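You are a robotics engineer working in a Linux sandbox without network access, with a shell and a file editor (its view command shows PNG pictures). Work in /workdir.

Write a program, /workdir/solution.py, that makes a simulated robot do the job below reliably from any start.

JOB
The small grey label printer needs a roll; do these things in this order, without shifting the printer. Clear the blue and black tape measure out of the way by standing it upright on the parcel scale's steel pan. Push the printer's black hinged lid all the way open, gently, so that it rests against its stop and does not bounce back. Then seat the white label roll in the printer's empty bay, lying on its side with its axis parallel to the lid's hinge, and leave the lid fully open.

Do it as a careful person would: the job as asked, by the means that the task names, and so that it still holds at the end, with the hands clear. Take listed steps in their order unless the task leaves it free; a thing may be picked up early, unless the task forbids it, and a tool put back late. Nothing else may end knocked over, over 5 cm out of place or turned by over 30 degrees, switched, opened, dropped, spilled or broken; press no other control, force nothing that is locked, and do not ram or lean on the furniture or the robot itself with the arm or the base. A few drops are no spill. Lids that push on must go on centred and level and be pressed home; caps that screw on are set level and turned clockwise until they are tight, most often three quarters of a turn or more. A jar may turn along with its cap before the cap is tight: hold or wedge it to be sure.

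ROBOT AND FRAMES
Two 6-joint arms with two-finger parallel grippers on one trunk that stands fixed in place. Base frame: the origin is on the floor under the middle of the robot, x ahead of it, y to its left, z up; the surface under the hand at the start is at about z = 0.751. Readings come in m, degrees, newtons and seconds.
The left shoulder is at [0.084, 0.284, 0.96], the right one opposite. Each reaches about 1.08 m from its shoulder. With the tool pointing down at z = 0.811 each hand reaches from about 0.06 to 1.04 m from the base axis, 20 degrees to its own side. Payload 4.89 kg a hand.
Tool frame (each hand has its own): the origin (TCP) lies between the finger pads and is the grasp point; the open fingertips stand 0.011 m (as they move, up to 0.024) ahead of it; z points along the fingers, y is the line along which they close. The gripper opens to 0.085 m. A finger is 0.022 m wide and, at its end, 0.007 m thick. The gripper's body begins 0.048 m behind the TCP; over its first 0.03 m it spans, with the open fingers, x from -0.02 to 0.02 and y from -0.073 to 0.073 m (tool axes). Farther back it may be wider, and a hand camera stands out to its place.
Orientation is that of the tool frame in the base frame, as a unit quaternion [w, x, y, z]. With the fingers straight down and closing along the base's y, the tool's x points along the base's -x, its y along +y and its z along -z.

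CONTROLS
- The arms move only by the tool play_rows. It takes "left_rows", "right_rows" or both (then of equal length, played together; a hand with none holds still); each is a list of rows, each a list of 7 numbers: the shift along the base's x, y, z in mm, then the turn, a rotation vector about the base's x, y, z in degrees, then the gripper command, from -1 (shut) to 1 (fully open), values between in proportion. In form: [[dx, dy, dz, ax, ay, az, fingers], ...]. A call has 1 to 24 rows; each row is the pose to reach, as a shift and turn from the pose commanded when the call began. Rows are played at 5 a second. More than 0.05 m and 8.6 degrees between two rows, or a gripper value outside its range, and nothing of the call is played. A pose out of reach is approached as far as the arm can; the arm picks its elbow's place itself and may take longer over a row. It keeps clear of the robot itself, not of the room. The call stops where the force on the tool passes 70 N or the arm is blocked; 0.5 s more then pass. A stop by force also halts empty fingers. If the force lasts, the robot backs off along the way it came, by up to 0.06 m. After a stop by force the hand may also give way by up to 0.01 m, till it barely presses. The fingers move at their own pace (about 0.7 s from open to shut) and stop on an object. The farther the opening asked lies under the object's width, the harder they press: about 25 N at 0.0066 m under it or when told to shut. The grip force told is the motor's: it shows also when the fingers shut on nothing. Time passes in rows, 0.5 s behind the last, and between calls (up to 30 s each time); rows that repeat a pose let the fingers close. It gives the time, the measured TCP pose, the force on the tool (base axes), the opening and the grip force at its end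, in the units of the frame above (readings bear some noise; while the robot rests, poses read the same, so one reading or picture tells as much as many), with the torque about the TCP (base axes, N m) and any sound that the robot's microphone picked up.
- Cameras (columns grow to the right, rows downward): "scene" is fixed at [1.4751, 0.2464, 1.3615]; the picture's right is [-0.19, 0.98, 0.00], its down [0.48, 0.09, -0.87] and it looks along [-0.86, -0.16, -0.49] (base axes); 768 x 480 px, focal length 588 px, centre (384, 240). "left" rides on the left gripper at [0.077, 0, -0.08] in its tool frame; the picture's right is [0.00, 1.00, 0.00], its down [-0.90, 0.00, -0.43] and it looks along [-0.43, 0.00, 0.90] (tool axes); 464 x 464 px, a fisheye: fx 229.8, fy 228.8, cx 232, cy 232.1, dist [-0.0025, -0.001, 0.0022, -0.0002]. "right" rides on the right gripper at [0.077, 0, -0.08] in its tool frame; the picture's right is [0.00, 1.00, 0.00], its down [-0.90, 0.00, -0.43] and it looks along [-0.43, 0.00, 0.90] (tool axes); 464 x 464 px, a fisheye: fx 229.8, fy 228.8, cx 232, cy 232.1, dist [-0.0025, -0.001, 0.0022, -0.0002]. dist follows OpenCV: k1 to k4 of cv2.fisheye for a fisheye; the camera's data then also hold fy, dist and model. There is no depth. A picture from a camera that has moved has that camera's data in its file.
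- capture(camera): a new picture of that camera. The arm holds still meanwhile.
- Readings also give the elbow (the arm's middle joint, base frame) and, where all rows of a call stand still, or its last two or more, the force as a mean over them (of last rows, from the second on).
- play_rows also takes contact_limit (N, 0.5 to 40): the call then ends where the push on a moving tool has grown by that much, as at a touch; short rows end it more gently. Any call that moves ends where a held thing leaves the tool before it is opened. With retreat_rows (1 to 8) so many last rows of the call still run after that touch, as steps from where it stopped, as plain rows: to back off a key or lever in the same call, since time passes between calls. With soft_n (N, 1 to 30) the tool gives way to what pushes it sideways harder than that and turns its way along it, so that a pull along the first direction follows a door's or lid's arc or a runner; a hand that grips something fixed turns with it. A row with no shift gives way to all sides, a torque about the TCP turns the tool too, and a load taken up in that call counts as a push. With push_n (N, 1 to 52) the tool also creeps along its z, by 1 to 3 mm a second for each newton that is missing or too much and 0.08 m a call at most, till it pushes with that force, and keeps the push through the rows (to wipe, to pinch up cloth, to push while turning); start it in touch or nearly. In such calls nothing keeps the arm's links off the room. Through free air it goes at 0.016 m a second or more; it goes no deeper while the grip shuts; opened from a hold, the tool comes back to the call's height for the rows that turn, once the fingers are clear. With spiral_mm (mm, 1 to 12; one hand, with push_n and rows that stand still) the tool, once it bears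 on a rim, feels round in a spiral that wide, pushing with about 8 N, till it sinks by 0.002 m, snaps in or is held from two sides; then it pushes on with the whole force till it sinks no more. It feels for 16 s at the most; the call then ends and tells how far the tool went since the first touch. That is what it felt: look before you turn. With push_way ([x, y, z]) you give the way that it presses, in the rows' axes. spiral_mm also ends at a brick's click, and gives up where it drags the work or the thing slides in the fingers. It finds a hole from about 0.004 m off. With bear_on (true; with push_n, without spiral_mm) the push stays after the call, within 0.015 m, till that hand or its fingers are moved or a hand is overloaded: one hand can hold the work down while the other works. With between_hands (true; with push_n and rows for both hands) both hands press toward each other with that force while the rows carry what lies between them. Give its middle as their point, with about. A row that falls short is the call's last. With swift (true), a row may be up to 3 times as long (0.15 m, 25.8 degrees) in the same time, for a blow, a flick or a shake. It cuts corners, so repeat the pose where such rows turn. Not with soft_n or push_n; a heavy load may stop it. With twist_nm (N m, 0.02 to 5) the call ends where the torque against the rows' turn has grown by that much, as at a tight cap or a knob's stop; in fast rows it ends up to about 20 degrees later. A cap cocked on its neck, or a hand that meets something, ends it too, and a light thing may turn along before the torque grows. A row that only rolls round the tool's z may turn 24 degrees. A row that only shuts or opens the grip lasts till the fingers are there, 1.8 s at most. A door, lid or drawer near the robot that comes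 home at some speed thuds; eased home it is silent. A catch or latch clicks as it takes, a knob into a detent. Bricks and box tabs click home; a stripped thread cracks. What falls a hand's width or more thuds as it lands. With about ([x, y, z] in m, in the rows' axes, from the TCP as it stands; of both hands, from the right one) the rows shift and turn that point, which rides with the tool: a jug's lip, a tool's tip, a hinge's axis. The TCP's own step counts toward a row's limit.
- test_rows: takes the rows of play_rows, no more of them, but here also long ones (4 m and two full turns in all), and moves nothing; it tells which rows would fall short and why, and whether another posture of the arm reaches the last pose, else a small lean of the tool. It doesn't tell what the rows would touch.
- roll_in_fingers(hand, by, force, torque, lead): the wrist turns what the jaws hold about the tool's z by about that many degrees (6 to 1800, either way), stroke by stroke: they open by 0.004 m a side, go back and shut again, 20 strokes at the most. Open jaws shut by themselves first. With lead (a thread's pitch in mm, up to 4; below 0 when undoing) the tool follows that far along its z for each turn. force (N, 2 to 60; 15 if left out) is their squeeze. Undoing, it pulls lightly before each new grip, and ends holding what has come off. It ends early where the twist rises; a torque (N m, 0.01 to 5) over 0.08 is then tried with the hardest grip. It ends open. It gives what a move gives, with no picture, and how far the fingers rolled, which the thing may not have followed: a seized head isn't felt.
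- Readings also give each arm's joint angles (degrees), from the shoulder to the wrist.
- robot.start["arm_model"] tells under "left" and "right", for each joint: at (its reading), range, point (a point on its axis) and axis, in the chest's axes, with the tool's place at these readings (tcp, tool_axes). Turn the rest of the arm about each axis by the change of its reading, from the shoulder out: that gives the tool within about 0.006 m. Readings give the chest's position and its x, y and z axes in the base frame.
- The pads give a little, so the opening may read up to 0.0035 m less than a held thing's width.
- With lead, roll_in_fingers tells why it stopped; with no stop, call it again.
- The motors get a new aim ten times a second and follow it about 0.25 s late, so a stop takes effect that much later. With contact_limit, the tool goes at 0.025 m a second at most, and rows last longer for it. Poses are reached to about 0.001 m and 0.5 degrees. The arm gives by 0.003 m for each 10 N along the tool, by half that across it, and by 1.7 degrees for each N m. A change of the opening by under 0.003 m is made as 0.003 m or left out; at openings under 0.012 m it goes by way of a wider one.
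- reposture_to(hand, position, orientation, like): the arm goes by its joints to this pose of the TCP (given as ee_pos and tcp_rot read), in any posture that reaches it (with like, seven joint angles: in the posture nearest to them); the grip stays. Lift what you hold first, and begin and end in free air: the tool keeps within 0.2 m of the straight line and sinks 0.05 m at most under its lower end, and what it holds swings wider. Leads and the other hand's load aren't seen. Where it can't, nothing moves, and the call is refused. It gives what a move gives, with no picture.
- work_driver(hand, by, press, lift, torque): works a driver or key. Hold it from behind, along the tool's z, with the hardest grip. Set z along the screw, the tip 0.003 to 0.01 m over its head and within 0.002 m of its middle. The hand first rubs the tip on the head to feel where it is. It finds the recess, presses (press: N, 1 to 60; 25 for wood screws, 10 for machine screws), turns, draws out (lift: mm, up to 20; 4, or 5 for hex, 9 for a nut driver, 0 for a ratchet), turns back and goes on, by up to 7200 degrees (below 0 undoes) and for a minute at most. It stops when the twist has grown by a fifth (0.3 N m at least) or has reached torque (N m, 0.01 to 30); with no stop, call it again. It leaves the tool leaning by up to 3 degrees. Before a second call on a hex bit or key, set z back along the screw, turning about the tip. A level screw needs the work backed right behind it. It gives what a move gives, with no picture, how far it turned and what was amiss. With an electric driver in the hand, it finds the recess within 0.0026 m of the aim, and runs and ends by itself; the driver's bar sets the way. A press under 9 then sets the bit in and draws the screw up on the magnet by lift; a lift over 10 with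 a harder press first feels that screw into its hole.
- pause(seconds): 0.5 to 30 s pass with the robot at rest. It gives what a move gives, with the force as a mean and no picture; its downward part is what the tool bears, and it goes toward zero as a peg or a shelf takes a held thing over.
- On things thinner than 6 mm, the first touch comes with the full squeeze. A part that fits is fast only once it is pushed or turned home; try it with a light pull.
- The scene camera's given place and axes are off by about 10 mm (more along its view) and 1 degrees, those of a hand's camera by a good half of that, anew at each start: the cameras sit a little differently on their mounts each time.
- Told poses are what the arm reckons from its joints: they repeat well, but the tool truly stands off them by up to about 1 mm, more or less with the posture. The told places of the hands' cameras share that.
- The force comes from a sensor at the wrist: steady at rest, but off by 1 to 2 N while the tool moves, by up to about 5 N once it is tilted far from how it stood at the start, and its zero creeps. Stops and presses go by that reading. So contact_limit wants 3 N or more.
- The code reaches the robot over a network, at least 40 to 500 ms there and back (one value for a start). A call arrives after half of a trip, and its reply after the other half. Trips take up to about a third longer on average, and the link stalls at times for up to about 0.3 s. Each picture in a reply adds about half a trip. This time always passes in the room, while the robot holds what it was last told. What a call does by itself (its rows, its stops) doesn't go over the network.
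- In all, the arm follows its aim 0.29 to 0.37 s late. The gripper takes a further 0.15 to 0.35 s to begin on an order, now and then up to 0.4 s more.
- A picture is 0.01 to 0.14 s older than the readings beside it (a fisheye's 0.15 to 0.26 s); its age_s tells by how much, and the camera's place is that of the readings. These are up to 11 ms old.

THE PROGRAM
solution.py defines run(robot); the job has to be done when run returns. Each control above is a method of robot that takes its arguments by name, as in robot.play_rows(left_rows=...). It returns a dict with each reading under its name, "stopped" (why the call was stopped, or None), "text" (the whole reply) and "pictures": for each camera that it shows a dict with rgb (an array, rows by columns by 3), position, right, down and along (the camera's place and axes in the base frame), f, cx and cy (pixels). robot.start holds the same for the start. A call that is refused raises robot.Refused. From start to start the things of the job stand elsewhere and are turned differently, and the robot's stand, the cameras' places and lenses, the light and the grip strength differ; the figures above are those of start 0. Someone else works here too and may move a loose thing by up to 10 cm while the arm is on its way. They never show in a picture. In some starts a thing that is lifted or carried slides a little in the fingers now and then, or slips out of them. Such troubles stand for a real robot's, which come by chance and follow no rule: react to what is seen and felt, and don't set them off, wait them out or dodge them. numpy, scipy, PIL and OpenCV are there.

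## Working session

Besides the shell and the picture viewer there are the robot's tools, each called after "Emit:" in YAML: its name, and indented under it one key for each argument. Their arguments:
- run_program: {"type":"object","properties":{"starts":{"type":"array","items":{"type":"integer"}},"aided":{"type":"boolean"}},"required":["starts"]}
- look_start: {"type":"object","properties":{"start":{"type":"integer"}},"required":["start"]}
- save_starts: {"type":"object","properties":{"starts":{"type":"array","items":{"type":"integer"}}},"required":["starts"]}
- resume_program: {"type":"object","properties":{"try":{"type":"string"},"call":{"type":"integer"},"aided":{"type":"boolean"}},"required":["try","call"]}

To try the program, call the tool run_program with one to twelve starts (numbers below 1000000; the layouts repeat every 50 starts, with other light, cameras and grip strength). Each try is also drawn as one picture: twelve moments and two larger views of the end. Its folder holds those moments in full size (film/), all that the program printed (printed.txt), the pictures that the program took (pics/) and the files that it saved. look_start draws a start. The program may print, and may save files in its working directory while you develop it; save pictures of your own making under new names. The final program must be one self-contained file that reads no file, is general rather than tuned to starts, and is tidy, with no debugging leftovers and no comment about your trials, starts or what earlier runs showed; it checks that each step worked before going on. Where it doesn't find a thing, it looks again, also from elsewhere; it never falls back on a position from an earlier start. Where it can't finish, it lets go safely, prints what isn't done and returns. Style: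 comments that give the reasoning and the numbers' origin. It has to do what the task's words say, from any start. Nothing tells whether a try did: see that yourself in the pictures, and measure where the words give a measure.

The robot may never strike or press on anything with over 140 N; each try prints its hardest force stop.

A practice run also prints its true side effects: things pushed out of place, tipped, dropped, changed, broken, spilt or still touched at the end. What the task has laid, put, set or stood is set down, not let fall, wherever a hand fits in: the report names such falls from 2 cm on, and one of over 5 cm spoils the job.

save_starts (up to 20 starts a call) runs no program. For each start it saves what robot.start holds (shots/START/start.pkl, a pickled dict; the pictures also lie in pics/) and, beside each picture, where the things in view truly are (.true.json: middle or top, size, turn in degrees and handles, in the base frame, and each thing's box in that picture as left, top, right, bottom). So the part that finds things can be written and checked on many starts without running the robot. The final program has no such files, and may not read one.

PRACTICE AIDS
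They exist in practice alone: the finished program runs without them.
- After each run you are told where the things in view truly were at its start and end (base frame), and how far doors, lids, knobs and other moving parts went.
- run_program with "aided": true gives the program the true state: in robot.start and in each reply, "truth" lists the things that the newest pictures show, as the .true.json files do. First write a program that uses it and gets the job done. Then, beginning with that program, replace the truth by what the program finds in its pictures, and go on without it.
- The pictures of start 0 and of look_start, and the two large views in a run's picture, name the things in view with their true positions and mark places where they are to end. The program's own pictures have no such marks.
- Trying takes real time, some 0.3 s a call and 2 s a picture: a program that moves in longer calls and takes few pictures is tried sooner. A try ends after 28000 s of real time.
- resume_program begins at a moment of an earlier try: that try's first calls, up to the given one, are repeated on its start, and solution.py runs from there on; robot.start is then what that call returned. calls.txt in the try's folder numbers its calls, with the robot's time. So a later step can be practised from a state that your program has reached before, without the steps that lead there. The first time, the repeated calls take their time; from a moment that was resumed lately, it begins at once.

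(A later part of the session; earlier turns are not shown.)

Emit:
run_program:
  starts: [20414,4,10,219]
  aided: true

```text
start 20414: the program ran to its end; ended at 418 s after 134 calls; force stops 0; side effects: none; picture: runs/075_start20414/film.png
truly, at the start (base frame, m): tape measure middle [0.846, 0.19, 0.915], turned -88.0 degrees; scale platter top [0.802, -0.158, 0.819], turned -88.0 degrees; printer lid middle [0.845, 0.19, 0.876], turned to -0.0 degrees (shut 0.0, open 100.0); label roll middle [0.261, -0.136, 0.798], turned 163.0 degrees; bench lamp switch middle [0.464, 0.414, 1.151], turned to 8.0 degrees (shut -8.0, open 8.0); daylight lamp box middle [0.52, -0.362, 0.871], turned -88.0 degrees; print button middle [0.73, 0.23, 0.885], slid to -0.0 (shut 0.0, open 0.003); printer switch middle [0.733, 0.141, 0.885], turned to -8.0 degrees (shut -8.0, open 8.0); tare button middle [0.64, -0.225, 0.806], slid to -0.0 (shut 0.0, open 0.003); short carton flap middle [0.773, -0.409, 1.055], turned to 120.0 degrees (shut 0.0, open 120.0)
truly, at the end (base frame, m): tape measure middle [0.797, -0.151, 0.852], turned -146.0 degrees; scale platter top [0.802, -0.158, 0.819], turned -88.0 degrees; printer lid middle [0.918, 0.194, 0.937], turned to 100.0 degrees (shut 0.0, open 100.0); label roll middle [0.841, 0.183, 0.817], turned -87.0 degrees; long carton flap middle [0.634, -0.679, 1.06], turned to 120.0 degrees (shut 0.0, open 120.0); daylight lamp box middle [0.523, -0.497, 0.871], turned -83.0 degrees; daylight lamp box middle [0.52, -0.362, 0.871], turned -88.0 degrees; daylight lamp box middle [0.531, -0.632, 0.871], turned -92.0 degrees; short carton flap middle [0.773, -0.409, 1.055], turned to 120.0 degrees (shut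 0.0, open 120.0)
truly, parts that move: printer lid turns from 0 (shut) to 100 (open) degrees: -0 at the start, -0 to 100 on the way, 100 at the end; bench lamp switch turns from -8 (shut) to 8 (open) degrees: 8 at the start, 8 to 8 on the way, 8 at the end; print button slides from 0 (shut) to 3 (open) mm: -0 at the start, -0 to -0 on the way, -0 at the end; printer switch turns from -8 (shut) to 8 (open) degrees: -8 at the start, -8 to -8 on the way, -8 at the end; tare button slides from 0 (shut) to 3 (open) mm: -0 at the start, -0 to -0 on the way, -0 at the end; short carton flap turns from 0 (shut) to 120 (open) degrees: 120 at the start, 120 to 120 on the way, 120 at the end; long carton flap turns from 0 (shut) to 120 (open) degrees: 120 at the start, 120 to 120 on the way, 120 at the end; long carton flap turns from 0 (shut) to 120 (open) degrees: 120 at the start, 120 to 120 on the way, 120 at the end

start 4: the program ran to its end; ended at 373 s after 125 calls; force stops 0; side effects: none; picture: runs/075_start4/film.png
truly, at the start (base frame, m): tape measure middle [0.944, 0.177, 0.913], turned -85.0 degrees; scale platter top [0.877, -0.225, 0.817], turned 3.0 degrees; printer lid middle [0.942, 0.177, 0.874], turned to -0.0 degrees (shut 0.0, open 100.0); label roll middle [0.51, -0.106, 0.796], turned -164.0 degrees; bench lamp switch middle [0.551, 0.383, 1.149], turned to 8.0 degrees (shut -8.0, open 8.0); cleaning rag middle [0.436, 0.256, 0.757], its own corners [[0.293, 0.291, 0.757], [0.295, 0.288, 0.758], [0.548, 0.344, 0.758], [0.548, 0.346, 0.757]], 52% lying open; daylight lamp box middle [0.644, -0.39, 0.869], turned -85.0 degrees; print button middle [0.826, 0.212, 0.883], slid to -0.0 (shut 0.0, open 0.003)
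truly, at the end (base frame, m): tape measure middle [0.832, -0.174, 0.85], turned 162.0 degrees; scale platter top [0.877, -0.225, 0.817], turned 3.0 degrees; printer lid middle [1.015, 0.182, 0.935], turned to 100.0 degrees (shut 0.0, open 100.0); label roll middle [0.938, 0.178, 0.815], turned -86.0 degrees; bench lamp switch middle [0.551, 0.383, 1.149], turned to 8.0 degrees (shut -8.0, open 8.0); daylight lamp box middle [0.653, -0.524, 0.869], turned -80.0 degrees; long carton flap middle [0.773, -0.7, 1.058], turned to 120.0 degrees (shut 0.0, open 120.0); daylight lamp box middle [0.644, -0.39, 0.869], turned -85.0 degrees
truly, parts that move: printer lid turns from 0 (shut) to 100 (open) degrees: -0 at the start, -0 to 100 on the way, 100 at the end; bench lamp switch turns from -8 (shut) to 8 (open) degrees: 8 at the start, 8 to 8 on the way, 8 at the end; print button slides from 0 (shut) to 3 (open) mm: -0 at the start, -0 to -0 on the way, -0 at the end; long carton flap turns from 0 (shut) to 120 (open) degrees: 120 at the start, 120 to 120 on the way, 120 at the end; printer switch turns from -8 (shut) to 8 (open) degrees: -8 at the start, -8 to -8 on the way, -8 at the end; long carton flap turns from 0 (shut) to 120 (open) degrees: -0.2 at the start, -0.2 to -0.2 on the way, -0.2 at the end; long carton flap turns from 0 (shut) to 120 (open) degrees: 120 at the start, 120 to 120 on the way, 120 at the end; short carton flap turns from 0 (shut) to 120 (open) degrees: 120 at the start, 120 to 120 on the way, 120 at the end

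start 10: the program ran to its end; ended at 382 s after 132 calls; force stops 0; side effects: none; picture: runs/075_start10/film.png
truly, at the start (base frame, m): tape measure middle [0.95, 0.273, 0.909], turned -83.0 degrees; scale platter top [0.92, -0.116, 0.812], turned -76.0 degrees; printer lid middle [0.949, 0.273, 0.87], turned to -0.0 degrees (shut 0.0, open 100.0); label roll middle [0.47, -0.049, 0.791], turned -145.0 degrees; bench lamp switch middle [0.551, 0.466, 1.145], turned to 8.0 degrees (shut -8.0, open 8.0); daylight lamp box middle [0.669, -0.303, 0.864], turned -83.0 degrees; cleaning rag middle [0.44, 0.336, 0.753], its own corners [[0.296, 0.367, 0.752], [0.298, 0.364, 0.754], [0.549, 0.428, 0.754], [0.55, 0.43, 0.752]], 52% lying open; tare button middle [0.775, -0.215, 0.8], slid to -0.0 (shut 0.0, open 0.003); scale switch middle [0.79, -0.278, 0.8], turned to 8.0 degrees (shut -8.0, open 8.0); print button middle [0.831, 0.305, 0.879], slid to -0.0 (shut 0.0, open 0.003); short carton flap middle [0.925, -0.329, 1.049], turned to 120.0 degrees (shut 0.0, open 120.0); daylight lamp box middle [0.682, -0.437, 0.864], turned -78.0 degrees
truly, at the end (base frame, m): tape measure middle [0.853, -0.082, 0.846], turned -174.0 degrees; scale platter top [0.92, -0.116, 0.812], turned -76.0 degrees; printer lid middle [1.021, 0.285, 0.93], turned to 100.0 degrees (shut 0.0, open 100.0); label roll middle [0.945, 0.268, 0.811], turned -82.0 degrees; long carton flap middle [0.808, -0.609, 1.054], turned to 120.0 degrees (shut 0.0, open 120.0)
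truly, parts that move: printer lid turns from 0 (shut) to 100 (open) degrees: -0 at the start, -0 to 100 on the way, 100 at the end; bench lamp switch turns from -8 (shut) to 8 (open) degrees: 8 at the start, 8 to 8 on the way, 8 at the end; tare button slides from 0 (shut) to 3 (open) mm: -0 at the start, -0 to -0 on the way, -0 at the end; scale switch turns from -8 (shut) to 8 (open) degrees: 8 at the start, 8 to 8 on the way, 8 at the end; print button slides from 0 (shut) to 3 (open) mm: -0 at the start, -0 to -0 on the way, -0 at the end; short carton flap turns from 0 (shut) to 120 (open) degrees: 120 at the start, 120 to 120 on the way, 120 at the end; long carton flap turns from 0 (shut) to 120 (open) degrees: 120 at the start, 120 to 120 on the way, 120 at the end; printer switch turns from -8 (shut) to 8 (open) degrees: -8 at the start, -8 to -8 on the way, -8 at the end

start 219: the program ran to its end; ended at 378 s after 127 calls; force stops 0; side effects: none; picture: runs/075_start219/film.png
truly, at the start (base frame, m): tape measure middle [0.71, -0.037, 0.912], turned 51.0 degrees; scale platter top [0.961, 0.184, 0.815], turned 51.0 degrees; printer lid middle [0.712, -0.038, 0.873], turned to -0.0 degrees (shut 0.0, open 100.0); label roll middle [1.003, -0.182, 0.796], turned 175.0 degrees; label printer plug middle [0.607, -0.259, 0.827], turned 141.0 degrees; long carton flap middle [0.73, 0.462, 1.002], turned to -0.2 degrees (shut 0.0, open 120.0); long carton flap middle [0.822, 0.387, 1.002], turned to -0.2 degrees (shut 0.0, open 120.0); print button middle [0.771, -0.145, 0.882], slid to -0.0 (shut 0.0, open 0.003); label printer cord middle [0.65, -0.18, 0.765]; printer switch middle [0.828, -0.075, 0.882], turned to -8.0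 degrees (shut -8.0, open 8.0); label printer middle [0.775, -0.09, 0.818], turned 51.0 degrees
truly, at the end (base frame, m): tape measure middle [0.863, 0.149, 0.849], turned 30.0 degrees; scale platter top [0.961, 0.184, 0.815], turned 51.0 degrees; printer lid middle [0.654, 0.008, 0.933], turned to 100.0 degrees (shut 0.0, open 100.0); label roll middle [0.713, -0.043, 0.814], turned -129.0 degrees; long carton flap middle [0.73, 0.462, 1.002], turned to -0.2 degrees (shut 0.0, open 120.0)
truly, parts that move: printer lid turns from 0 (shut) to 100 (open) degrees: -0 at the start, -0 to 100 on the way, 100 at the end; long carton flap turns from 0 (shut) to 120 (open) degrees: -0.2 at the start, -0.2 to -0.2 on the way, -0.2 at the end; long carton flap turns from 0 (shut) to 120 (open) degrees: -0.2 at the start, -0.2 to -0.2 on the way, -0.2 at the end; print button slides from 0 (shut) to 3 (open) mm: -0 at the start, -0 to -0 on the way, -0 at the end; printer switch turns from -8 (shut) to 8 (open) degrees: -8 at the start, -8 to -8 on the way, -8 at the end; long carton flap turns from 0 (shut) to 120 (open) degrees: -0.2 at the start, -0.2 to -0.2 on the way, -0.2 at the end; tare button slides from 0 (shut) to 3 (open) mm: -0 at the start, -0 to -0 on the way, -0 at the end; scale switch turns from -8 (shut) to 8 (open) degrees: 8 at the start, 8 to 8 on the way, 8 at the end
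```

```bash
cd /workdir; python3 brief.py 075; grep -H ' rocked \| light ' runs/075*/notes.txt | cut -c10-150; cat runs/075*/printed.txt
```

```text
4 down7 tilt27 ajar2.6/2.7N p1.8 p1.7 p1.8 in1.8 stop100.5 seat2 bay[0.76 0.65 0.52] END 373s  100 0 [ 0 -1 0 ] [0 0 0 ] 
10 down0 tilt12 ajar2.6/3.0N p2.0 p3.6 p2.8 p3.2 p3.3 in3.3 stop101.0 #109DROP bay[0.82 0.74 0.35] END 382s  100 0 [-1 3 0 ] [-1 0 0 ] 
      #111 the load has slipped out of the fingers
219 down-1 tilt8 ajar2.6/2.7N p1.5 p1.9 p1.7 in1.7 stop100.5 seat2 bay[1.32 0.83 1.2 ] END 378s  100 0 [-1 0 0 ] [0 1 0 ] 
20414 down1 tilt8 ajar2.6/2.1N p2.3 p2.6 p2.4 in2.4 stop100.0 #91near err[52, 4, -1, 0] seat-0 bay[0.47 0.83 0.38] END 418s  100 0 [-1 1 0 ] [0 0 0 ] 
      #91 the roll has moved
start10/notes.txt:#52 167s light lid 0.0 [0. 0. 0.] [0. 0. 0.] F [-0.6  0.6 -0.3] gap 0.0604 21.4
start10/notes.txt:#53 169s light lid -0.0 [0. 1. 1.] [0. 0. 0.] F [-0.8  4.1 -0.2] gap 0.0604 42.7
start10/notes.txt:#54 172s rocked lid 2.6 [0. 2. 1.] [-1. -1.  1.] F [-0.9  3.  -3.2] gap 0.0604 41.9
start20414/notes.txt:#51 170s light lid -0.0 [0. 0. 0.] [0. 0. 0.] F [-0.  -0.9  0.2] gap 0.0604 25.2
start20414/notes.txt:#52 173s rocked lid 3.0 [-1.  1.  0.] [0. 0. 0.] F [-0.5  1.6 -2.4] gap 0.0604 24.4
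start219/notes.txt:#52 166s light lid -0.0 [0. 0. 0.] [0. 0. 0.] F [-0.3  1.9  3. ] gap 0.0604 24.1
start219/notes.txt:#53 169s rocked lid 3.1 [-1.  0.  1.] [0. 1. 0.] F [ 1.6  2.  -1.7] gap 0.0604 24.1
start4/notes.txt:#49 158s light lid -0.0 [0. 0. 0.] [0. 0. 0.] F [1.  0.2 1.9] gap 0.06 20.8
start4/notes.txt:#50 160s light lid -0.0 [0. 0. 0.] [0. 0. 0.] F [ 0.7 -1.1  3.2] gap 0.06 35.3
start4/notes.txt:#51 162s rocked lid 4.0 [ 0. -1.  0.] [0. 0. 0.] F [ 4.2 -3.8 -3. ] gap 0.06 34.8
```

```bash
cd /workdir && ls && cat mk.sh && diff -r src src_v12; grep -n "def prise" -A75 src/f_job.py
```

```text
b1.py
brief.py
build.sh
calls.py
data.py
dev.py
e_tmp.py
ed.py
final_v1.py
final_v2.py
final_v3.py
final_v4.py
judge.py
lidc.pkl
lidrows.pkl
m.png
mk.sh
mkdrop.py
mkreplay.py
mkresume.py
mont.py
o0.txt
o1.txt
off.py
pics
rec.py
rel.py
runs
shots
solution.py
src
src_v1
src_v10
src_v11
src_v12
src_v2
src_v3
src_v4
src_v5
src_v6
src_v7
src_v8
src_v9
start0
summ.py
summ2.py
t1.py
t10.py
t100.py
t101.py
t102.py
t103.py
t11.py
t12.py
t13.py
t14.py
t2.py
t20.py
t21.py
t22.py
t23.py
t24.py
t25.py
t26.py
t27.py
t28.py
t29.py
t3.py
t30.py
t31.py
t32.py
t33.py
t34.py
t4.py
t40.py
t41.py
t42.py
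t43.py
t44.py
t45.py
t46.py
t47.py
t48.py
t49.py
t5.py
t50.py
t51.py
t52.py
t53.py
t54.py
t55.py
t56.py
t57.py
t58.py
t59.py
t6.py
t60.py
t61.py
t62.py
t63.py
t64.py
t65.py
t66.py
t67.py
t68.py
t68r.py
t69.py
t7.py
t70.py
t71.py
t72.py
t73.py
t74.py
t75.py
t8.py
t80.py
t81.py
t82.py
t83.py
t84.py
t85.py
t86.py
t87.py
t88.py
t89.py
t9.py
t90.py
t91.py
t92.py
t93.py
t94.py
t95.py
t96.py
t97.py
t98.py
t99.py
tapeset.py
v
yr.sh
#!/bin/bash
# ./mk.sh -> dev build; ./mk.sh final -> final build
P="src/a_head.py src/a_geom.py src/a_model.py src/b_see.py src/b_printer.py src/b_things.py src/c_arm.py src/d_move.py src/e_plan.py src/f_job.py"
if [ "$1" = final ]; then cat $P | grep -v 'self\.note(' > solution.py; else cat $P src/z_dev.py $1 > solution.py; fi
python3 -m pyflakes solution.py 2>/dev/null || python3 -c "import ast;ast.parse(open('solution.py').read())"
diff -r src/d_move.py src_v12/d_move.py
44c44
<         self.gap, self.squeeze = reply[self.side + "_finger_gap"], reply[self.side + "_finger_force"]
---
>         self.gap = reply[self.side + "_finger_gap"]
diff -r src/f_job.py src_v12/f_job.py
257,258c257,258
<         """One try; tells whether the catch has let go. Once the pads have slipped on the rib, they take it harder
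<         and with a longer lever, and the hand pulls with most of the printer's weight meanwhile (3 mm make 10 N)."""
---
>         """One try; tells whether the catch has let go. Once the pads have slipped on the rib, they take it
>         with a longer lever, and the hand pulls with most of the printer's weight meanwhile (3 mm make 10 N)."""
261d260
<         squeeze = 23 + 5 * self.prisings  # enough for a catch of 20 N; a needlessly hard pinch would turn the printer
265,270c264,266
<         for under in 0.0045, 0.008, 0.014:  # at first so little that one pad alone on the rib does not shove the printer
<             hand.set_grip(jaws(RIB_LENGTH - under))
<             self.note("light", hand.squeeze)
<             held = hand.gap > RIB_LENGTH - 0.0015
<             if not held or hand.squeeze > squeeze:
<                 break
---
>         hand.set_grip(jaws(RIB_LENGTH - 0.0045))  # so little that one pad alone on the rib does not shove the printer
>         self.note("light")
>         held = hand.gap > RIB_LENGTH - 0.0015
271a268
>             hand.set_grip(jaws(RIB_LENGTH - 0.014))
274c271
<             self.note("rocked", hand.squeeze)
---
>             self.note("rocked", self.robot.calls[-1][3][hand.side + "_finger_force"])
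256:    def prise(self, pinch, rocked):
257-        """One try; tells whether the catch has let go. Once the pads have slipped on the rib, they take it harder
258-        and with a longer lever, and the hand pulls with most of the printer's weight meanwhile (3 mm make 10 N)."""
259-        hand = self.hand
260-        ahead, pull = ((0.001, 0.002, 0.0035)[self.prisings % 3], 0.003) if self.prisings else (0, 0.001)
261-        squeeze = 23 + 5 * self.prisings  # enough for a catch of 20 N; a needlessly hard pinch would turn the printer
262-        self.prisings += 1
263-        begin, end = shift(-ahead * self.room.printer[:3, 0]) @ (pinch, rocked)
264-        hand.go(begin)
265-        for under in 0.0045, 0.008, 0.014:  # at first so little that one pad alone on the rib does not shove the printer
266-            hand.set_grip(jaws(RIB_LENGTH - under))
267-            self.note("light", hand.squeeze)
268-            held = hand.gap > RIB_LENGTH - 0.0015
269-            if not held or hand.squeeze > squeeze:
270-                break
271-        if held:
272-            way = [begin, begin, *line(begin, end, step_turn=4.1), end, end]
273-            held = not hand.play([raised(pull, place) for place in way] + [raised(0.004, end)] * 3)
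274-            self.note("rocked", hand.squeeze)
275-        load = hand.force[2]
276-        hand.set_grip(jaws(0.074))
277-        self.note("let go", hand.force[2] - load)
278-        # A free lid follows that last lift with about 2 N; a caught one loads it with the printer's front.
279-        return held and hand.force[2] - load < 4
280-
281-    def unlatch(self):
282-        """Prises the lid out of its catch, which then holds it ajar."""
283-        hand, room = self.hand, self.room
284-        if self.prisings >= PRISINGS:
285-            raise Stuck("the lid does not come out of its catch")
286-        _, (above, pinch, rocked, away), _ = first(hand.ranked(rib_levers(room.printer), ("printer", "lid"), least=0), "take the lid's rib")
287-        hand.travel([above], jaws(0.07))
288-        if self.prisings:  # a lid left ajar is pressed down first
289-            hand.touch(raised(-0.01, pinch), 0.002, 8)
290-            hand.go(above)
291-        hand.touch(raised(0.004, pinch), 0.005, 4)
292-        if not hand.touch(raised(-0.012, pinch), 0.001):
293-            hand.go(above)
294-            raise Failed("the printer's top is not felt")
295-        error = (hand.pose - pinch)[2, 3] - (tip(RIB_LENGTH) - tip(hand.gap)) * pinch[2, 2]
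296-        self.note("touch", error, np.degrees(np.arccos(-pinch[2, 2])))
297-        if not self.prisings:  # touch gives the height better than pictures do
298-            room.printer, room.bench = raised(error, room.printer), raised(error, room.bench)
299-        for _ in range(3):
300-            if self.prise(raised(error, pinch), raised(error, rocked)):
301-                break
302-        hand.go(raised(error, away))
303-
304-    def find_gap(self, hook):
305-        """Feels at three heights for the gap under the lid that is ajar. Leaves the fingertip's
306-        corner where it gets in deepest, and tells how deep that is."""
307-        hand = self.hand
308-
309-        def probe(angle):
310-            hand.go(hook(angle, -0.002))
311-            hand.touch(hook(angle, 0.005), 0.0005)
312-            self.note("probe", angle, (hand.pose - hook(angle, 0))[:3, 3] @ (hook(angle, 1) - hook(angle, 0))[:3, 3])
313-            return (hand.pose - hook(angle, 0))[:3, 3] @ (hook(angle, 1) - hook(angle, 0))[:3, 3]
314-
315-        depths = {angle: probe(angle) for angle in (LID_AJAR + 0.45, LID_AJAR - 0.45, LID_AJAR)}
316-        best, depth = max(depths, key=depths.get), depths[LID_AJAR]
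317-        for _ in range(3):
318-            if depth < depths[best] - 0.0003:
319-                depth = probe(best)
320-        return depth
321-
322-    def sweep_lid(self, start):
323-        """Gets a fingertip under the lid's edge at that angle, swings the lid up, and eases it against its stop."""
324-        hand, printer = self.hand, self.room.printer
325-        self.stop_felt = False
326-        _, _, hook = first(hand.ranked(lid_sweeps(printer), ("printer", "lid")), "lift the lid")
327-        hand.travel([raised(0.035, hook(start, -0.012))], OPEN)
328-        hand.go(hook(start, -0.012))
329-        way = []
330-        if start == LID_AJAR:
331-            # The corner lifts the lid till that stays up by itself, and drops back to get a deeper hold in free air.
```

```bash
cd /workdir && wc -l src/*.py && cat src/a_head.py src/a_geom.py src/a_model.py src/b_see.py
```

```text
    75 src/a_geom.py
     7 src/a_head.py
    64 src/a_model.py
   115 src/b_printer.py
   125 src/b_see.py
   207 src/b_things.py
   100 src/c_arm.py
   181 src/d_move.py
   186 src/e_plan.py
   477 src/f_job.py
   151 src/old_b_see.py
    14 src/x1.py
    28 src/x10.py
    10 src/x11.py
    19 src/x12.py
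    22 src/x13.py
    10 src/x14.py
     2 src/x15.py
     8 src/x16.py
    19 src/x2.py
    25 src/x3.py
    22 src/x4.py
    18 src/x5.py
    41 src/x6.py
    11 src/x7.py
    12 src/x8.py
    33 src/x9.py
    42 src/x_common.py
    29 src/y1.py
    24 src/y2.py
    32 src/y_lib.py
    50 src/z_dev.py
  2159 total
"""Loads the label printer: the tape measure onto the scale, the lid open, the roll into the bay.

The printer is found by its two coloured keys and measured with a hand camera from several sides,
which also shows how that camera sits. The nearer arm does all the work. Every step begins with a
look: if that shows it done, the next one follows; if not, it is tried from what is seen. So a
thing that was moved or has slipped out is simply found and taken again.
"""
import contextlib
import functools
import itertools

import cv2
import numpy as np
from scipy import ndimage, optimize
from scipy.spatial.transform import Rotation

X, Y, Z = np.eye(3)


# ---------------------------------------------------------------- geometry

def unit(v):
    return v / np.maximum(np.linalg.norm(v, axis=-1, keepdims=True), 1e-12)


def pose(rot=np.eye(3), at=(0, 0, 0)):
    out = np.eye(4)
    out[:3, :3], out[:3, 3] = rot, at
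    return out


def shift(by):
    return pose(at=by)


def turn(axis, degrees):
    return pose(Rotation.from_rotvec(np.radians(degrees) * np.asarray(axis, float)).as_matrix())


def raised(by, place):
    return shift(by * Z) @ place


def about(point, rotation):
    return shift(point) @ rotation @ shift(-np.asarray(point))


def apply(frame, points):
    return np.asarray(points, float) @ frame[:3, :3].T + frame[:3, 3]


def placed(frames, points):
    """The points in each of many frames."""
    return points @ frames[:, :3, :3].transpose(0, 2, 1) + frames[:, None, :3, 3]


def inverse(frame):
    return np.linalg.inv(frame)


def apart(a, b):
    return np.linalg.norm(a[:3, 3] - b[:3, 3])


def turn_between(a, b):
    """Rotation vector (degrees, base axes) that takes pose a's attitude to pose b's."""
    return Rotation.from_matrix(b[:3, :3] @ a[:3, :3].T).as_rotvec(degrees=True)


def line(a, b, step=0.04, step_turn=7.0):
    """Poses on the straight way from a (left out) to b."""
    by, rot = b[:3, 3] - a[:3, 3], turn_between(a, b)
    n = int(max(np.linalg.norm(by) / step, np.linalg.norm(rot) / step_turn)) + 1
    return [pose((turn(rot, k / n) @ a)[:3, :3], a[:3, 3] + by * k / n) for k in range(1, n + 1)]


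def box_gap(points, frame, box):
    """Distance of points from a box (x0, x1, y0, y1, z0, z1) in that frame; below 0 inside."""
    local = (points - frame[:3, 3]) @ frame[:3, :3]
    out = np.maximum(np.array(box[0::2]) - local, local - np.array(box[1::2]))
    return np.linalg.norm(np.maximum(out, 0), axis=-1) + np.minimum(out.max(-1), 0)


# ---------------------------------------------------------------- the things and their sizes
# Sizes (m) are measured from hand camera pictures and by touch. The printer's frame has its origin
# in the middle of the hinge: u runs from the printer's front to the hinge, v along the hinge, z up.

BENCH_Z = 0.751  # about, in the base frame; the survey finds the true height
HINGE_UP, PAN_UP = 0.118, 0.061  # over the bench
TOP_Z, TOP_FRONT, TOP_REAR, TOP_HALF = 0.0055, -0.21, -0.1225, 0.0847  # the white top before the lid
LID_HALF = 0.0845
LID_AJAR, LID_STAYS, LID_STOP = 1.3, 66, 100  # degrees: the middle of the gap over its catch; where friction holds it; its stop
LID = (-0.1205, 0, -LID_HALF, LID_HALF, -0.005, 0.0045)
RIB_U, RIB_LENGTH = -0.1115, 0.06  # the low grip on the lid
BOARD = (-0.34, 0.04, -2, 0.33, -HINGE_UP, -0.115)  # the wood on which the printer and the scale stand
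PAN = (-0.185, 0.185, -0.13, 0.13, -PAN_UP, 0)
SCALE, PANEL_Z = (-0.195, 0.195, -0.205, 0.135, -PAN_UP, 0), -0.015  # with the panel in front
TAPE_FOOT, TAPE_THICK, TAPE_ACROSS = 0.0335, 0.032, 0.067
ROLL_RADIUS, ROLL_HALF = 0.04, 0.05
ROLL_SEATED, RAILS_Z = shift((-0.066, 0, -0.059)) @ turn(Z, 90), -0.085  # in the bay's cradle; the tops of that cradle's rails
PRINTER = (-0.212, 0.005, -0.085, 0.085, -0.115, TOP_Z)
PRINTER_PARTS = [
    (-0.212, TOP_REAR, -0.085, 0.085, -0.115, TOP_Z), (-0.19, -0.16, -0.06, 0.06, 0, 0.014),  # its front and keys
    (-0.285, -0.21, -0.065, 0.065, -0.115, -0.085),  # its tray
    (TOP_REAR, 0.005, -0.085, 0.085, -0.115, -0.045),  # the bay, up to the tops of the side guides
    (TOP_REAR, 0, -0.085, -0.077, -0.115, -0.005), (TOP_REAR, 0, 0.077, 0.085, -0.115, -0.005),  # its side walls
    (-0.008, 0.005, -0.085, 0.085, -0.115, -0.005)]  # its rear wall
# The printer has its fixed place on the packing bench, so the rest of the bench is known from it.
FURNITURE = [
    ("lamp post", (-0.395, -0.36, 0.224, 2, -0.12, 1.5)),  # widened outward, so that no arm reaches round behind it
    ("lamp switch", (-0.433, -0.395, 0.209, 0.267, 0.232, 0.32)),
    ("shut carton", (0.06, 0.30, -0.635, -0.165, -0.118, 0.133)),
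    ("open carton", (-0.34, 0.03, -1.15, -0.56, -0.115, 0.235)),
    ("lamp boxes", (-0.45, -0.36, -1.1, -0.484, -0.118, 0.11)),
    ("socket", (-0.175, -0.065, 0.215, 0.31, -0.115, 0.02)),
    ("bench", (-0.78, 0.42, -2, 0.33, -0.2, -0.115))]


class Room:
    """What the arms have to keep clear of, and what loose things may rest on."""

    def __init__(self):
        self.bench = None  # the printer's frame as first found; it stays if the printer is nudged
        self.printer = None
        self.pan = None
        self.things = {}  # name: (frame, box)

    def swing_lid(self, angle):
        self.things["lid"] = self.printer @ turn(Y, angle if angle > 10 else 0), (*LID[:5], 0.015)  # with its rib

    def obstacles(self):
        if self.bench is None:
            return [("anything on the bench", np.eye(4), (0.2, 2, -2, 2, 0, 1.11))]
        return ([(name, self.bench, box) for name, box in FURNITURE] + [("printer", self.printer, box) for box in PRINTER_PARTS]
                + [(name, *thing) for name, thing in self.things.items()])

    def clearance(self, points):
        return np.min([box_gap(points, frame, box) for _, frame, box in self.obstacles()], 0)

    def floor(self, points):
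        """The height of the top that lies under each point."""
        height = np.full(points.shape[:-1], self.bench[2, 3] - HINGE_UP)
        for frame, box in ((self.bench, BOARD), (self.pan, (*SCALE[:5], PANEL_Z)), (self.pan, PAN), (self.printer, PRINTER)):
            if frame is not None:
                height = np.where(box_gap(points, frame, (*box[:4], -9, 9)) < 0, frame[2, 3] + box[5], height)
        return height

# ---------------------------------------------------------------- pictures

class Quirks:
    """What is learnt about a camera on the way."""

    def __init__(self):
        self.mount = np.zeros(6)  # how it sits off its told place: turn and shift, in its own axes
        self.white = np.ones(3)  # the colour that it gives to white


class View:
    """A picture with its camera."""

    def __init__(self, picture, quirks):
        self.quirks = quirks
        self.rgb = np.asarray(picture["rgb"], np.float32)
        self.smooth = cv2.GaussianBlur(self.rgb, (0, 0), 0.8)
        axes = np.array([picture[k] for k in ("right", "down", "along")]).T
        self.told = pose(Rotation.from_matrix(axes).as_matrix(), picture["position"])
        self.focal = np.array([picture["f"], picture.get("fy", picture["f"])])
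        self.centre = np.array([picture["cx"], picture["cy"]]) - 0.5
        self.dist = picture["dist"] if picture.get("model") == "fisheye" else None

    @property
    def camera(self):
        mount = self.quirks.mount
        return self.told @ pose(Rotation.from_rotvec(mount[:3]).as_matrix(), mount[3:])

    @property
    def eye(self):
        return self.camera[:3, 3]

    def _stretch(self, angle):
        return 1 + sum(k * angle ** (2 * n + 2) for n, k in enumerate(self.dist))

    def project(self, points):
        camera = self.camera
        local = (points - camera[:3, 3]) @ camera[:3, :3]
        if self.dist is None:
            scale = 1 / np.maximum(local[..., 2:], 1e-3)
        else:
            off = np.linalg.norm(local[..., :2], axis=-1, keepdims=True) + 1e-12
            angle = np.arctan2(off, local[..., 2:])
            scale = angle * self._stretch(angle) / off
        return self.centre + self.focal * scale * local[..., :2]

    def rays(self, pixels):
        flat = (np.asarray(pixels, float) - self.centre) / self.focal
        off = np.linalg.norm(flat, axis=-1, keepdims=True) + 1e-12
        angle = np.arctan(off) if self.dist is None else off / self._stretch(off / self._stretch(off))
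        return np.concatenate([flat / off * np.sin(angle), np.cos(angle)], -1) @ self.camera[:3, :3].T

    def on_level(self, pixels, height):
        """Where the pixels' rays meet the level plane at that height."""
        rays, eye = self.rays(pixels), self.eye
        return eye + rays * (height - eye[2]) / np.minimum(rays[..., 2:], -1e-3)

    def inside(self, pixels):
        """Whether the pixels show the room, and neither the lens's rim nor the gripper."""
        rows, columns = self.rgb.shape[:2]
        ok = (pixels > 1).all(-1) & (pixels < (columns - 2, rows - 2)).all(-1)
        if self.dist is None:
            return ok
        across, down = np.moveaxis((pixels - self.centre) / self.focal, -1, 0)
        gripper = down > np.where(abs(across) > 0.3, 0.17, 0.63)  # the open fingers, and the palm between them
        return ok & ~gripper & (np.hypot(across, down) < 1.03)

    def sample(self, pixels, image=None):
        image = self.smooth if image is None else image
        at = np.moveaxis(pixels[..., ::-1], -1, 0)
        if image.ndim == 2:
            return ndimage.map_coordinates(image, at, order=1, mode="nearest")
        return np.stack([self.sample(pixels, image[..., k]) for k in range(image.shape[2])], -1)

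    def colour(self, points):
        return self.sample(self.project(points))

    def tint(self, channel):
        """How far that colour channel stands over the other two, as a share of it."""
        image = self.smooth / self.quirks.white
        return (image[..., channel] - np.delete(image, channel, -1).max(-1)) / (image[..., channel] + 15)


def blobs(mask, least):
    """The middles and areas (pixels) of the convex hulls of the mask's patches."""
    found = []
    for outline in cv2.findContours(mask.astype(np.uint8), cv2.RETR_LIST, cv2.CHAIN_APPROX_NONE)[0]:
        m = cv2.moments(cv2.convexHull(outline))
        if m["m00"] >= least and cv2.contourArea(outline, oriented=True) <= 0:  # not a hole
            found.append((np.array([m["m10"], m["m01"]]) / m["m00"], m["m00"]))
    return found


def grid(xs, ys, z):
    return np.array([(x, y, z) for x in xs for y in ys])


def contrast(view, image, inner, outer):
    """By what share the image is brighter at the inner points than at the outer ones; 0 where out of sight."""
    pixels = view.project(np.array([inner, outer]))
    levels = view.sample(pixels, image)
    return (levels[0] - levels[1]) / (levels.max(0) + 40) * view.inside(pixels[1])


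def find_edge(view, image, points, darkward, reach):
    """Near each of a row of points: the pixel where the image falls most steeply, going darkward.

    Also tells which of them are sure, and the image's level on the bright side.
    """
    pixels = view.project(points)
    normal = unit(np.gradient(pixels, axis=0)[:, ::-1] * (1, -1))
    normal *= np.sign(((view.project(points + 0.001 * darkward) - pixels) * normal).sum(-1, keepdims=True))
    offsets = np.arange(-reach - 1, reach + 1.01, 0.25)
    track = pixels[:, None] + offsets[:, None] * normal[:, None]
    level = view.sample(track, image)
    fall = -4 * ndimage.gaussian_filter1d(level, 2.5, axis=1, order=1, mode="nearest")
    peak = fall.argmax(1)
    sure = (fall.max(1) > 0.035 * level[:, 0] + 1) & (abs(offsets[peak]) < reach) & view.inside(track).all(1)
    return track[np.arange(len(peak)), peak], sure, level[:, 0]


def line_misses(view, ends, pixels):
    """By how many pixels these lie off the straight line through the two points."""
    return view.rays(pixels) @ unit(np.cross(*(ends - view.eye))) * view.focal[0]
```

```bash
cd /workdir && cat src/f_job.py | head -330
```

```text
# ---------------------------------------------------------------- the job

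TRIES = 20  # at one step; a thing that is moved or slips out costs one
PRISINGS = 10  # tries at the lid's catch; more would walk the printer out of its place
TOUR = (-0.18, -0.33), (-0.5, -0.3), (-0.45, 0), (-0.15, 0.08), (0.1, 0), (-0.6, -0.55)  # looks (u, v) that cover the bench


class Job:
    def __init__(self, robot):
        self.robot, self.room = robot, Room()
        self.hands = left, right = [Hand(robot, side, self.room) for side in ("left", "right")]
        left.other, right.other = right, left
        self.hand = left
        self.quirks = {name: Quirks() for name in ("scene", "left", "right")}
        self.tape, self.roll = Tape(), Roll()
        self.last_seen = {}  # by a loose thing's name: where it was last seen, put or lost
        self.missed_at = []  # frames at which a last look did not show the thing
        self.prisings, self.stop_felt = 0, False

    # ------------------------------------------------------------ looking

    def view(self, camera=None):
        camera = camera or self.hand.side
        return View(self.robot.capture(camera=camera)["pictures"][camera], self.quirks[camera])

    def look(self, target, distance, earlier, least=0.025):
        """A view of the target, unlike those from the earlier poses; its own pose is added to them."""
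        hand = self.hand
        hand.travel((place for farther in (0, 0.06, 0.12)
                     for _, (place,), _ in hand.ranked(viewpoints(target, distance + farther, earlier), least=least)[:16:4]), OPEN)
        earlier.append(hand.aim)
        return self.view()

    def find_printer(self):
        """A first guess of its frame, from the start's pictures or else from looks round high over the bench."""
        views = {name: View(picture, self.quirks[name]) for name, picture in self.robot.start["pictures"].items()}
        lookouts = [(hand, shift((x, y * side, 1.25)) @ turn(Z, heading) @ turn(Y, -25) @ turn(Z, 90 * side) @ DOWN)
                    for heading in (20, -20) for hand, side, x, y in ((self.hands[1], -1, 0.45, 0.12), (self.hands[0], 1, 0.35, 0.15))]
        while True:
            # The hand cameras are nearer and better placed than the scene camera, so they go first.
            guesses = [(name != "scene", merit, frame) for name, view in views.items() for frame, merit in [spot_printer(view)] if merit]
            if guesses:
                self.room.printer = self.room.bench = max(guesses, key=lambda guess: guess[:2])[2]
                return
            if not lookouts:
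                raise Failed("the printer is not to be seen")
            hand, place = lookouts.pop(0)
            hand.travel([place])
            views = {name: self.view(name) for name in (hand.side, "scene")}

    def choose_hand(self):
        """The arm nearer to the printer does the job; the other draws back."""
        rib = apply(self.room.printer, (RIB_U, 0, 0))
        self.hand = min(self.hands, key=lambda hand: np.linalg.norm(hand.arm.base - rib))
        self.draw_back(self.hand.other)

    def draw_back(self, hand):
        """High up and out to its own side. Where there is no way, the hand may as well stay."""
        side = np.sign(hand.arm.base[1])
        rests = [(0.05 * (0.5 - y), [shift((x, side * y, 1.24)) @ DOWN], None) for x in (0.3, 0.42) for y in (0.2, 0.3, 0.4, 0.5)]
        with contextlib.suppress(Failed):
            hand.travel([rest for _, (rest,), _ in hand.ranked(rests, least=0.04)], OPEN)

    def survey(self):
        """Views from several sides fix the printer, and how the camera sits, to under a millimetre."""
        room = self.room
        room.things[Tape.name] = room.printer, (*LID[:4], 0, 0.08)  # until it is seen: anywhere on the lid
        views, places = [], []
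        for aside, distance in ((0, 0.2), (0, 0.15), (-0.07, 0.13), (0.07, 0.13), (0, 0.13), (-0.05, 0.15), (0.05, 0.15), (0, 0.17)):
            view = self.look(apply(room.printer, (-0.16, aside, 0)), distance, places, least=0.03 if views else 0.05)
            view.quirks.mount[:] = 0  # each fit begins anew, so that a poor one does not mislead the next
            guess, merit = spot_printer(view)
            if not merit:  # glare can hide the keys
                continue
            views.append(view)
            room.printer, fitting = fit_printer(views, guess, slice(0, 10))
            room.bench = room.printer
            self.note("survey", fitting)
            if fitting > 260:  # of 60 marks a view
                white = np.median([top_colour(view, room.printer) for view in views], 0)
                views[0].quirks.white = white / white.mean()
                room.swing_lid(0)
                return
        raise Failed("the printer's outline does not fit its pictures")

    def check_printer(self, earlier):
        """Looks whether the printer still stands where it did. Gives the view and the lid's angle."""
        room = self.room
        for least in 38, 38, 32, 28:  # of 60 marks; a roll that has fallen onto its top hides nearly half
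            view = self.look(apply(room.printer, (-0.09, 0, 0.02)), 0.17, earlier)
            for guess in (room.printer, spot_printer(view, room.printer[2, 3])[0]):
                frame, fitting = (None, 0) if guess is None else fit_printer([view], guess, slice(7, 10))
                if fitting > least:
                    if abs(apply(frame - room.printer, corners(LID))).max() > 0.0015:  # less is this one view's error
                        room.printer = frame
                    angle = lid_angle(view, frame)
                    room.swing_lid(angle)
                    self.note("check", fitting, angle)
                    return view, angle
        raise Failed("the printer's outline does not fit its pictures")

    def find_pan(self):
        room, places = self.room, []
        for u, v in ((-0.2, -0.33), (-0.3, -0.3), (-0.12, -0.3), (-0.2, -0.42), (-0.2, -0.2), (-0.35, -0.38), (-0.5, -0.3)):
            target = apply(room.bench, (u, v, PAN_UP - HINGE_UP))
            pan, merit = spot_pan(self.look(target, 0.27, places), target[2])
            self.note("pan", merit, frame=pan, name="scale platter")
            if merit > max(0.58 - 0.02 * len(places), 0.45):  # the steel mirrors the room, which can blot out half its outline
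                room.pan, room.things["scale"] = pan, (pan, SCALE)
                return
        raise Failed("the scale's pan is not to be seen")

    def locate(self, thing, likely):
        """The thing's frame, and three views that agree on it.

        Looks where it was last, or else at the likely place, and then all over the bench.
        """
        room, overviews = self.room, []
        last = self.last_seen.get(thing.name, likely)
        tour = apply(room.bench, [(u, v, -0.06) for u, v in TOUR])
        for target in (last, last, *tour) * 2:
            with contextlib.suppress(Failed):  # a place that the arm cannot look at is passed over
                views = [self.look(target, 0.22, overviews)]
                glimpse, places = thing.spot(views, room.floor, target, 0.35), overviews[-1:]
                self.note("glimpse", frame=glimpse, name=thing.name, views=views, thing=thing)
                while glimpse is not None and len(views) < 5:
                    views.append(self.look(glimpse[:3, 3], 0.14, places))
                    frame = thing.spot(views[-3:], room.floor, glimpse[:3, 3], 0.15) if len(views) > 2 else None
                    if len(views) > 2: self.note("found", frame=frame, name=thing.name, views=views[-3:], thing=thing)
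                    if frame is not None:
                        self.remember(thing, frame)
                        return frame, views[-3:]
        raise Stuck("the %s is not to be seen" % thing.name)

    def remember(self, thing, frame):
        self.room.things[thing.name] = frame, thing.box
        self.last_seen[thing.name] = frame[:3, 3]

    # ------------------------------------------------------------ taking and setting down

    def plan(self, thing, grasps, placings, slack):
        """The best way to take the thing that can end in one of the placings, or None."""
        hand, plans, holds = self.hand, [], set()
        for cost, taking, (hold, width) in hand.ranked(grasps, [thing.name], slack=slack):
            if hold.tobytes() not in holds and all(cost < total for total, _ in plans):
                holds.add(hold.tobytes())
                onward = hand.ranked(placings(hand, hold), (thing.name, "printer", "lid"), start=taking[1])
                plans += [(cost + more, (taking, width, placing, end)) for more, placing, end in onward[:1]]
        return min(plans, key=lambda plan: plan[0])[1] if plans else None

    def move(self, thing, frame, views, grasps, placings, put, stopovers):
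        """One try at bringing the thing to its place. If no hold that it offers will do for that,
        it is laid down in a way that offers a better one. The caller looks what came of it."""
        hand, grasps = self.hand, list(grasps)
        # In a tight spot the hand, which feels its way in, gives up its margin and the 5 mm by which the balls overstate it.
        for slack, (onward, put) in itertools.product((0, 0.007), ((placings, put), (stopovers, self.set_down))):
            plan = self.plan(thing, grasps, onward, slack)
            if plan:
                break
        else:
            raise Failed("the arm has no room or reach to take the %s" % thing.name)
        taking, width, placing, end = plan
        try:
            self.take(thing, frame, views, taking, width)
            hand.carry(placing[0])
            put(*placing[1:3])
            self.remember(thing, end)
        finally:
            if hand.load:
                self.put_back(thing, taking)

    def last_look(self, thing, frame, views):
        """Its frame as seen from just above, if it is still where the views showed it.

        From so near, the bay's walls hide it, and shade can make it melt into its background.
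        So this look is left out in the bay, and where the thing was missed by it but found again.
        """
        room = self.room
        if box_gap(frame[:3, 3], room.printer, PRINTER) < -0.02 or any(apart(frame, place) < 0.005 for place in self.missed_at):
            return frame
        view = self.view()
        resting = abs(frame[2, 3] - thing.height(frame) - room.floor(frame[:3, 3])) < 1e-6
        better = thing.refine([*views, view, view], frame, FINE, room.floor if resting else None)
        self.note("near", frame=better, name=thing.name, views=[view], thing=thing)
        if thing.merit(view, better) < 0.8 or apart(better, frame) > 0.008:
            self.missed_at.append(frame)
            raise Failed("the %s has moved" % thing.name)
        return better

    def take(self, thing, frame, views, taking, width):
        hand = self.hand
        hand.travel(taking[:1], OPEN)
        better = self.last_look(thing, frame, views)
        near, grasp, lifted = better @ inverse(frame) @ taking
        if hand.room_left([near, grasp, lifted], slack=0.01).min() < 0:  # a small turn swings the arm far
            near, grasp, lifted = shift((better - frame)[:3, 3]) @ taking
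        hand.go(near)
        if not hand.touch(grasp, 0.005, 4) or apart(hand.pose, grasp) < 0.003:
            hand.set_grip(SHUT)
            hand.load = (inverse(grasp) @ better)[:3, 3], thing.radius, width
        self.note("grip", np.degrees(np.arccos(-grasp[2, 2])))
        if not hand.holds():
            hand.set_grip(OPEN)
            hand.go(near)
            raise Failed("the fingers did not get round the %s" % thing.name)
        del self.room.things[thing.name]
        hand.go(lifted, 0.01)

    def set_down(self, down, away):
        """Lets go only once the thing is felt to stand."""
        hand = self.hand
        if not hand.touch(raised(-0.015, down), 0.002):
            raise Failed("nothing is felt under the load")
        self.note("down", (hand.pose - down)[2, 3])
        hand.set_grip(OPEN)
        hand.go(raised(max((hand.pose - down)[2, 3], 0), away))

    def put_back(self, thing, taking):
        """After a carry that failed: what is still held goes back where it was taken from."""
        hand = self.hand
        near, grasp, lifted = taking
        with contextlib.suppress(Failed):
            if hand.holds():
                hand.carry(lifted)
                self.set_down(grasp, near)
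        self.let_go()
        under = hand.pose[:3, 3] * (1, 1, 0) + (self.room.floor(hand.pose[:3, 3]) + 0.04) * Z
        self.remember(thing, shift(under))

    def let_go(self):
        """Lowers what is still held onto whatever is under it, opens the fingers and draws them back."""
        hand = self.hand
        if hand.load:
            with contextlib.suppress(Failed):
                if hand.holds():
                    hand.touch(raised(-0.3, hand.aim), 0.004)
            hand.set_grip(OPEN)
            hand.touch(hand.aim @ shift(-0.05 * Z), 0.005, 6)

    # ------------------------------------------------------------ the tape measure

    def clear_tape(self):
        room = self.room
        self.find_pan()
        tape, views = self.locate(self.tape, apply(room.printer, (-0.06, 0, 0.04)))
        # Within 18 degrees of upright it can only be standing on its foot; 45 mm is more than half its length.
        if tape[2, 2] > 0.95 and box_gap(tape[:3, 3], room.pan, (*PAN[:4], -1, 0.1)) < -0.045:
            return True
        self.move(self.tape, tape, views, tape_grasps(tape), tape_placings, self.set_down, tape_stopovers)
        return False

    # ------------------------------------------------------------ the lid

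    def prise(self, pinch, rocked):
        """One try; tells whether the catch has let go. Once the pads have slipped on the rib, they take it harder
        and with a longer lever, and the hand pulls with most of the printer's weight meanwhile (3 mm make 10 N)."""
        hand = self.hand
        ahead, pull = ((0.001, 0.002, 0.0035)[self.prisings % 3], 0.003) if self.prisings else (0, 0.001)
        squeeze = 23 + 5 * self.prisings  # enough for a catch of 20 N; a needlessly hard pinch would turn the printer
        self.prisings += 1
        begin, end = shift(-ahead * self.room.printer[:3, 0]) @ (pinch, rocked)
        hand.go(begin)
        for under in 0.0045, 0.008, 0.014:  # at first so little that one pad alone on the rib does not shove the printer
            hand.set_grip(jaws(RIB_LENGTH - under))
            self.note("light", hand.squeeze)
            held = hand.gap > RIB_LENGTH - 0.0015
            if not held or hand.squeeze > squeeze:
                break
        if held:
            way = [begin, begin, *line(begin, end, step_turn=4.1), end, end]
            held = not hand.play([raised(pull, place) for place in way] + [raised(0.004, end)] * 3)
            self.note("rocked", hand.squeeze)
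        load = hand.force[2]
        hand.set_grip(jaws(0.074))
        self.note("let go", hand.force[2] - load)
        # A free lid follows that last lift with about 2 N; a caught one loads it with the printer's front.
        return held and hand.force[2] - load < 4

    def unlatch(self):
        """Prises the lid out of its catch, which then holds it ajar."""
        hand, room = self.hand, self.room
        if self.prisings >= PRISINGS:
            raise Stuck("the lid does not come out of its catch")
        _, (above, pinch, rocked, away), _ = first(hand.ranked(rib_levers(room.printer), ("printer", "lid"), least=0), "take the lid's rib")
        hand.travel([above], jaws(0.07))
        if self.prisings:  # a lid left ajar is pressed down first
            hand.touch(raised(-0.01, pinch), 0.002, 8)
            hand.go(above)
        hand.touch(raised(0.004, pinch), 0.005, 4)
        if not hand.touch(raised(-0.012, pinch), 0.001):
            hand.go(above)
            raise Failed("the printer's top is not felt")
        error = (hand.pose - pinch)[2, 3] - (tip(RIB_LENGTH) - tip(hand.gap)) * pinch[2, 2]
        self.note("touch", error, np.degrees(np.arccos(-pinch[2, 2])))
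        if not self.prisings:  # touch gives the height better than pictures do
            room.printer, room.bench = raised(error, room.printer), raised(error, room.bench)
        for _ in range(3):
            if self.prise(raised(error, pinch), raised(error, rocked)):
                break
        hand.go(raised(error, away))

    def find_gap(self, hook):
        """Feels at three heights for the gap under the lid that is ajar. Leaves the fingertip's
        corner where it gets in deepest, and tells how deep that is."""
        hand = self.hand

        def probe(angle):
            hand.go(hook(angle, -0.002))
            hand.touch(hook(angle, 0.005), 0.0005)
            self.note("probe", angle, (hand.pose - hook(angle, 0))[:3, 3] @ (hook(angle, 1) - hook(angle, 0))[:3, 3])
            return (hand.pose - hook(angle, 0))[:3, 3] @ (hook(angle, 1) - hook(angle, 0))[:3, 3]

        depths = {angle: probe(angle) for angle in (LID_AJAR + 0.45, LID_AJAR - 0.45, LID_AJAR)}
        best, depth = max(depths, key=depths.get), depths[LID_AJAR]
        for _ in range(3):
            if depth < depths[best] - 0.0003:
                depth = probe(best)
        return depth

    def sweep_lid(self, start):
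        """Gets a fingertip under the lid's edge at that angle, swings the lid up, and eases it against its stop."""
        hand, printer = self.hand, self.room.printer
        self.stop_felt = False
        _, _, hook = first(hand.ranked(lid_sweeps(printer), ("printer", "lid")), "lift the lid")
        hand.travel([raised(0.035, hook(start, -0.012))], OPEN)
        hand.go(hook(start, -0.012))
        way = []
        if start == LID_AJAR:
```

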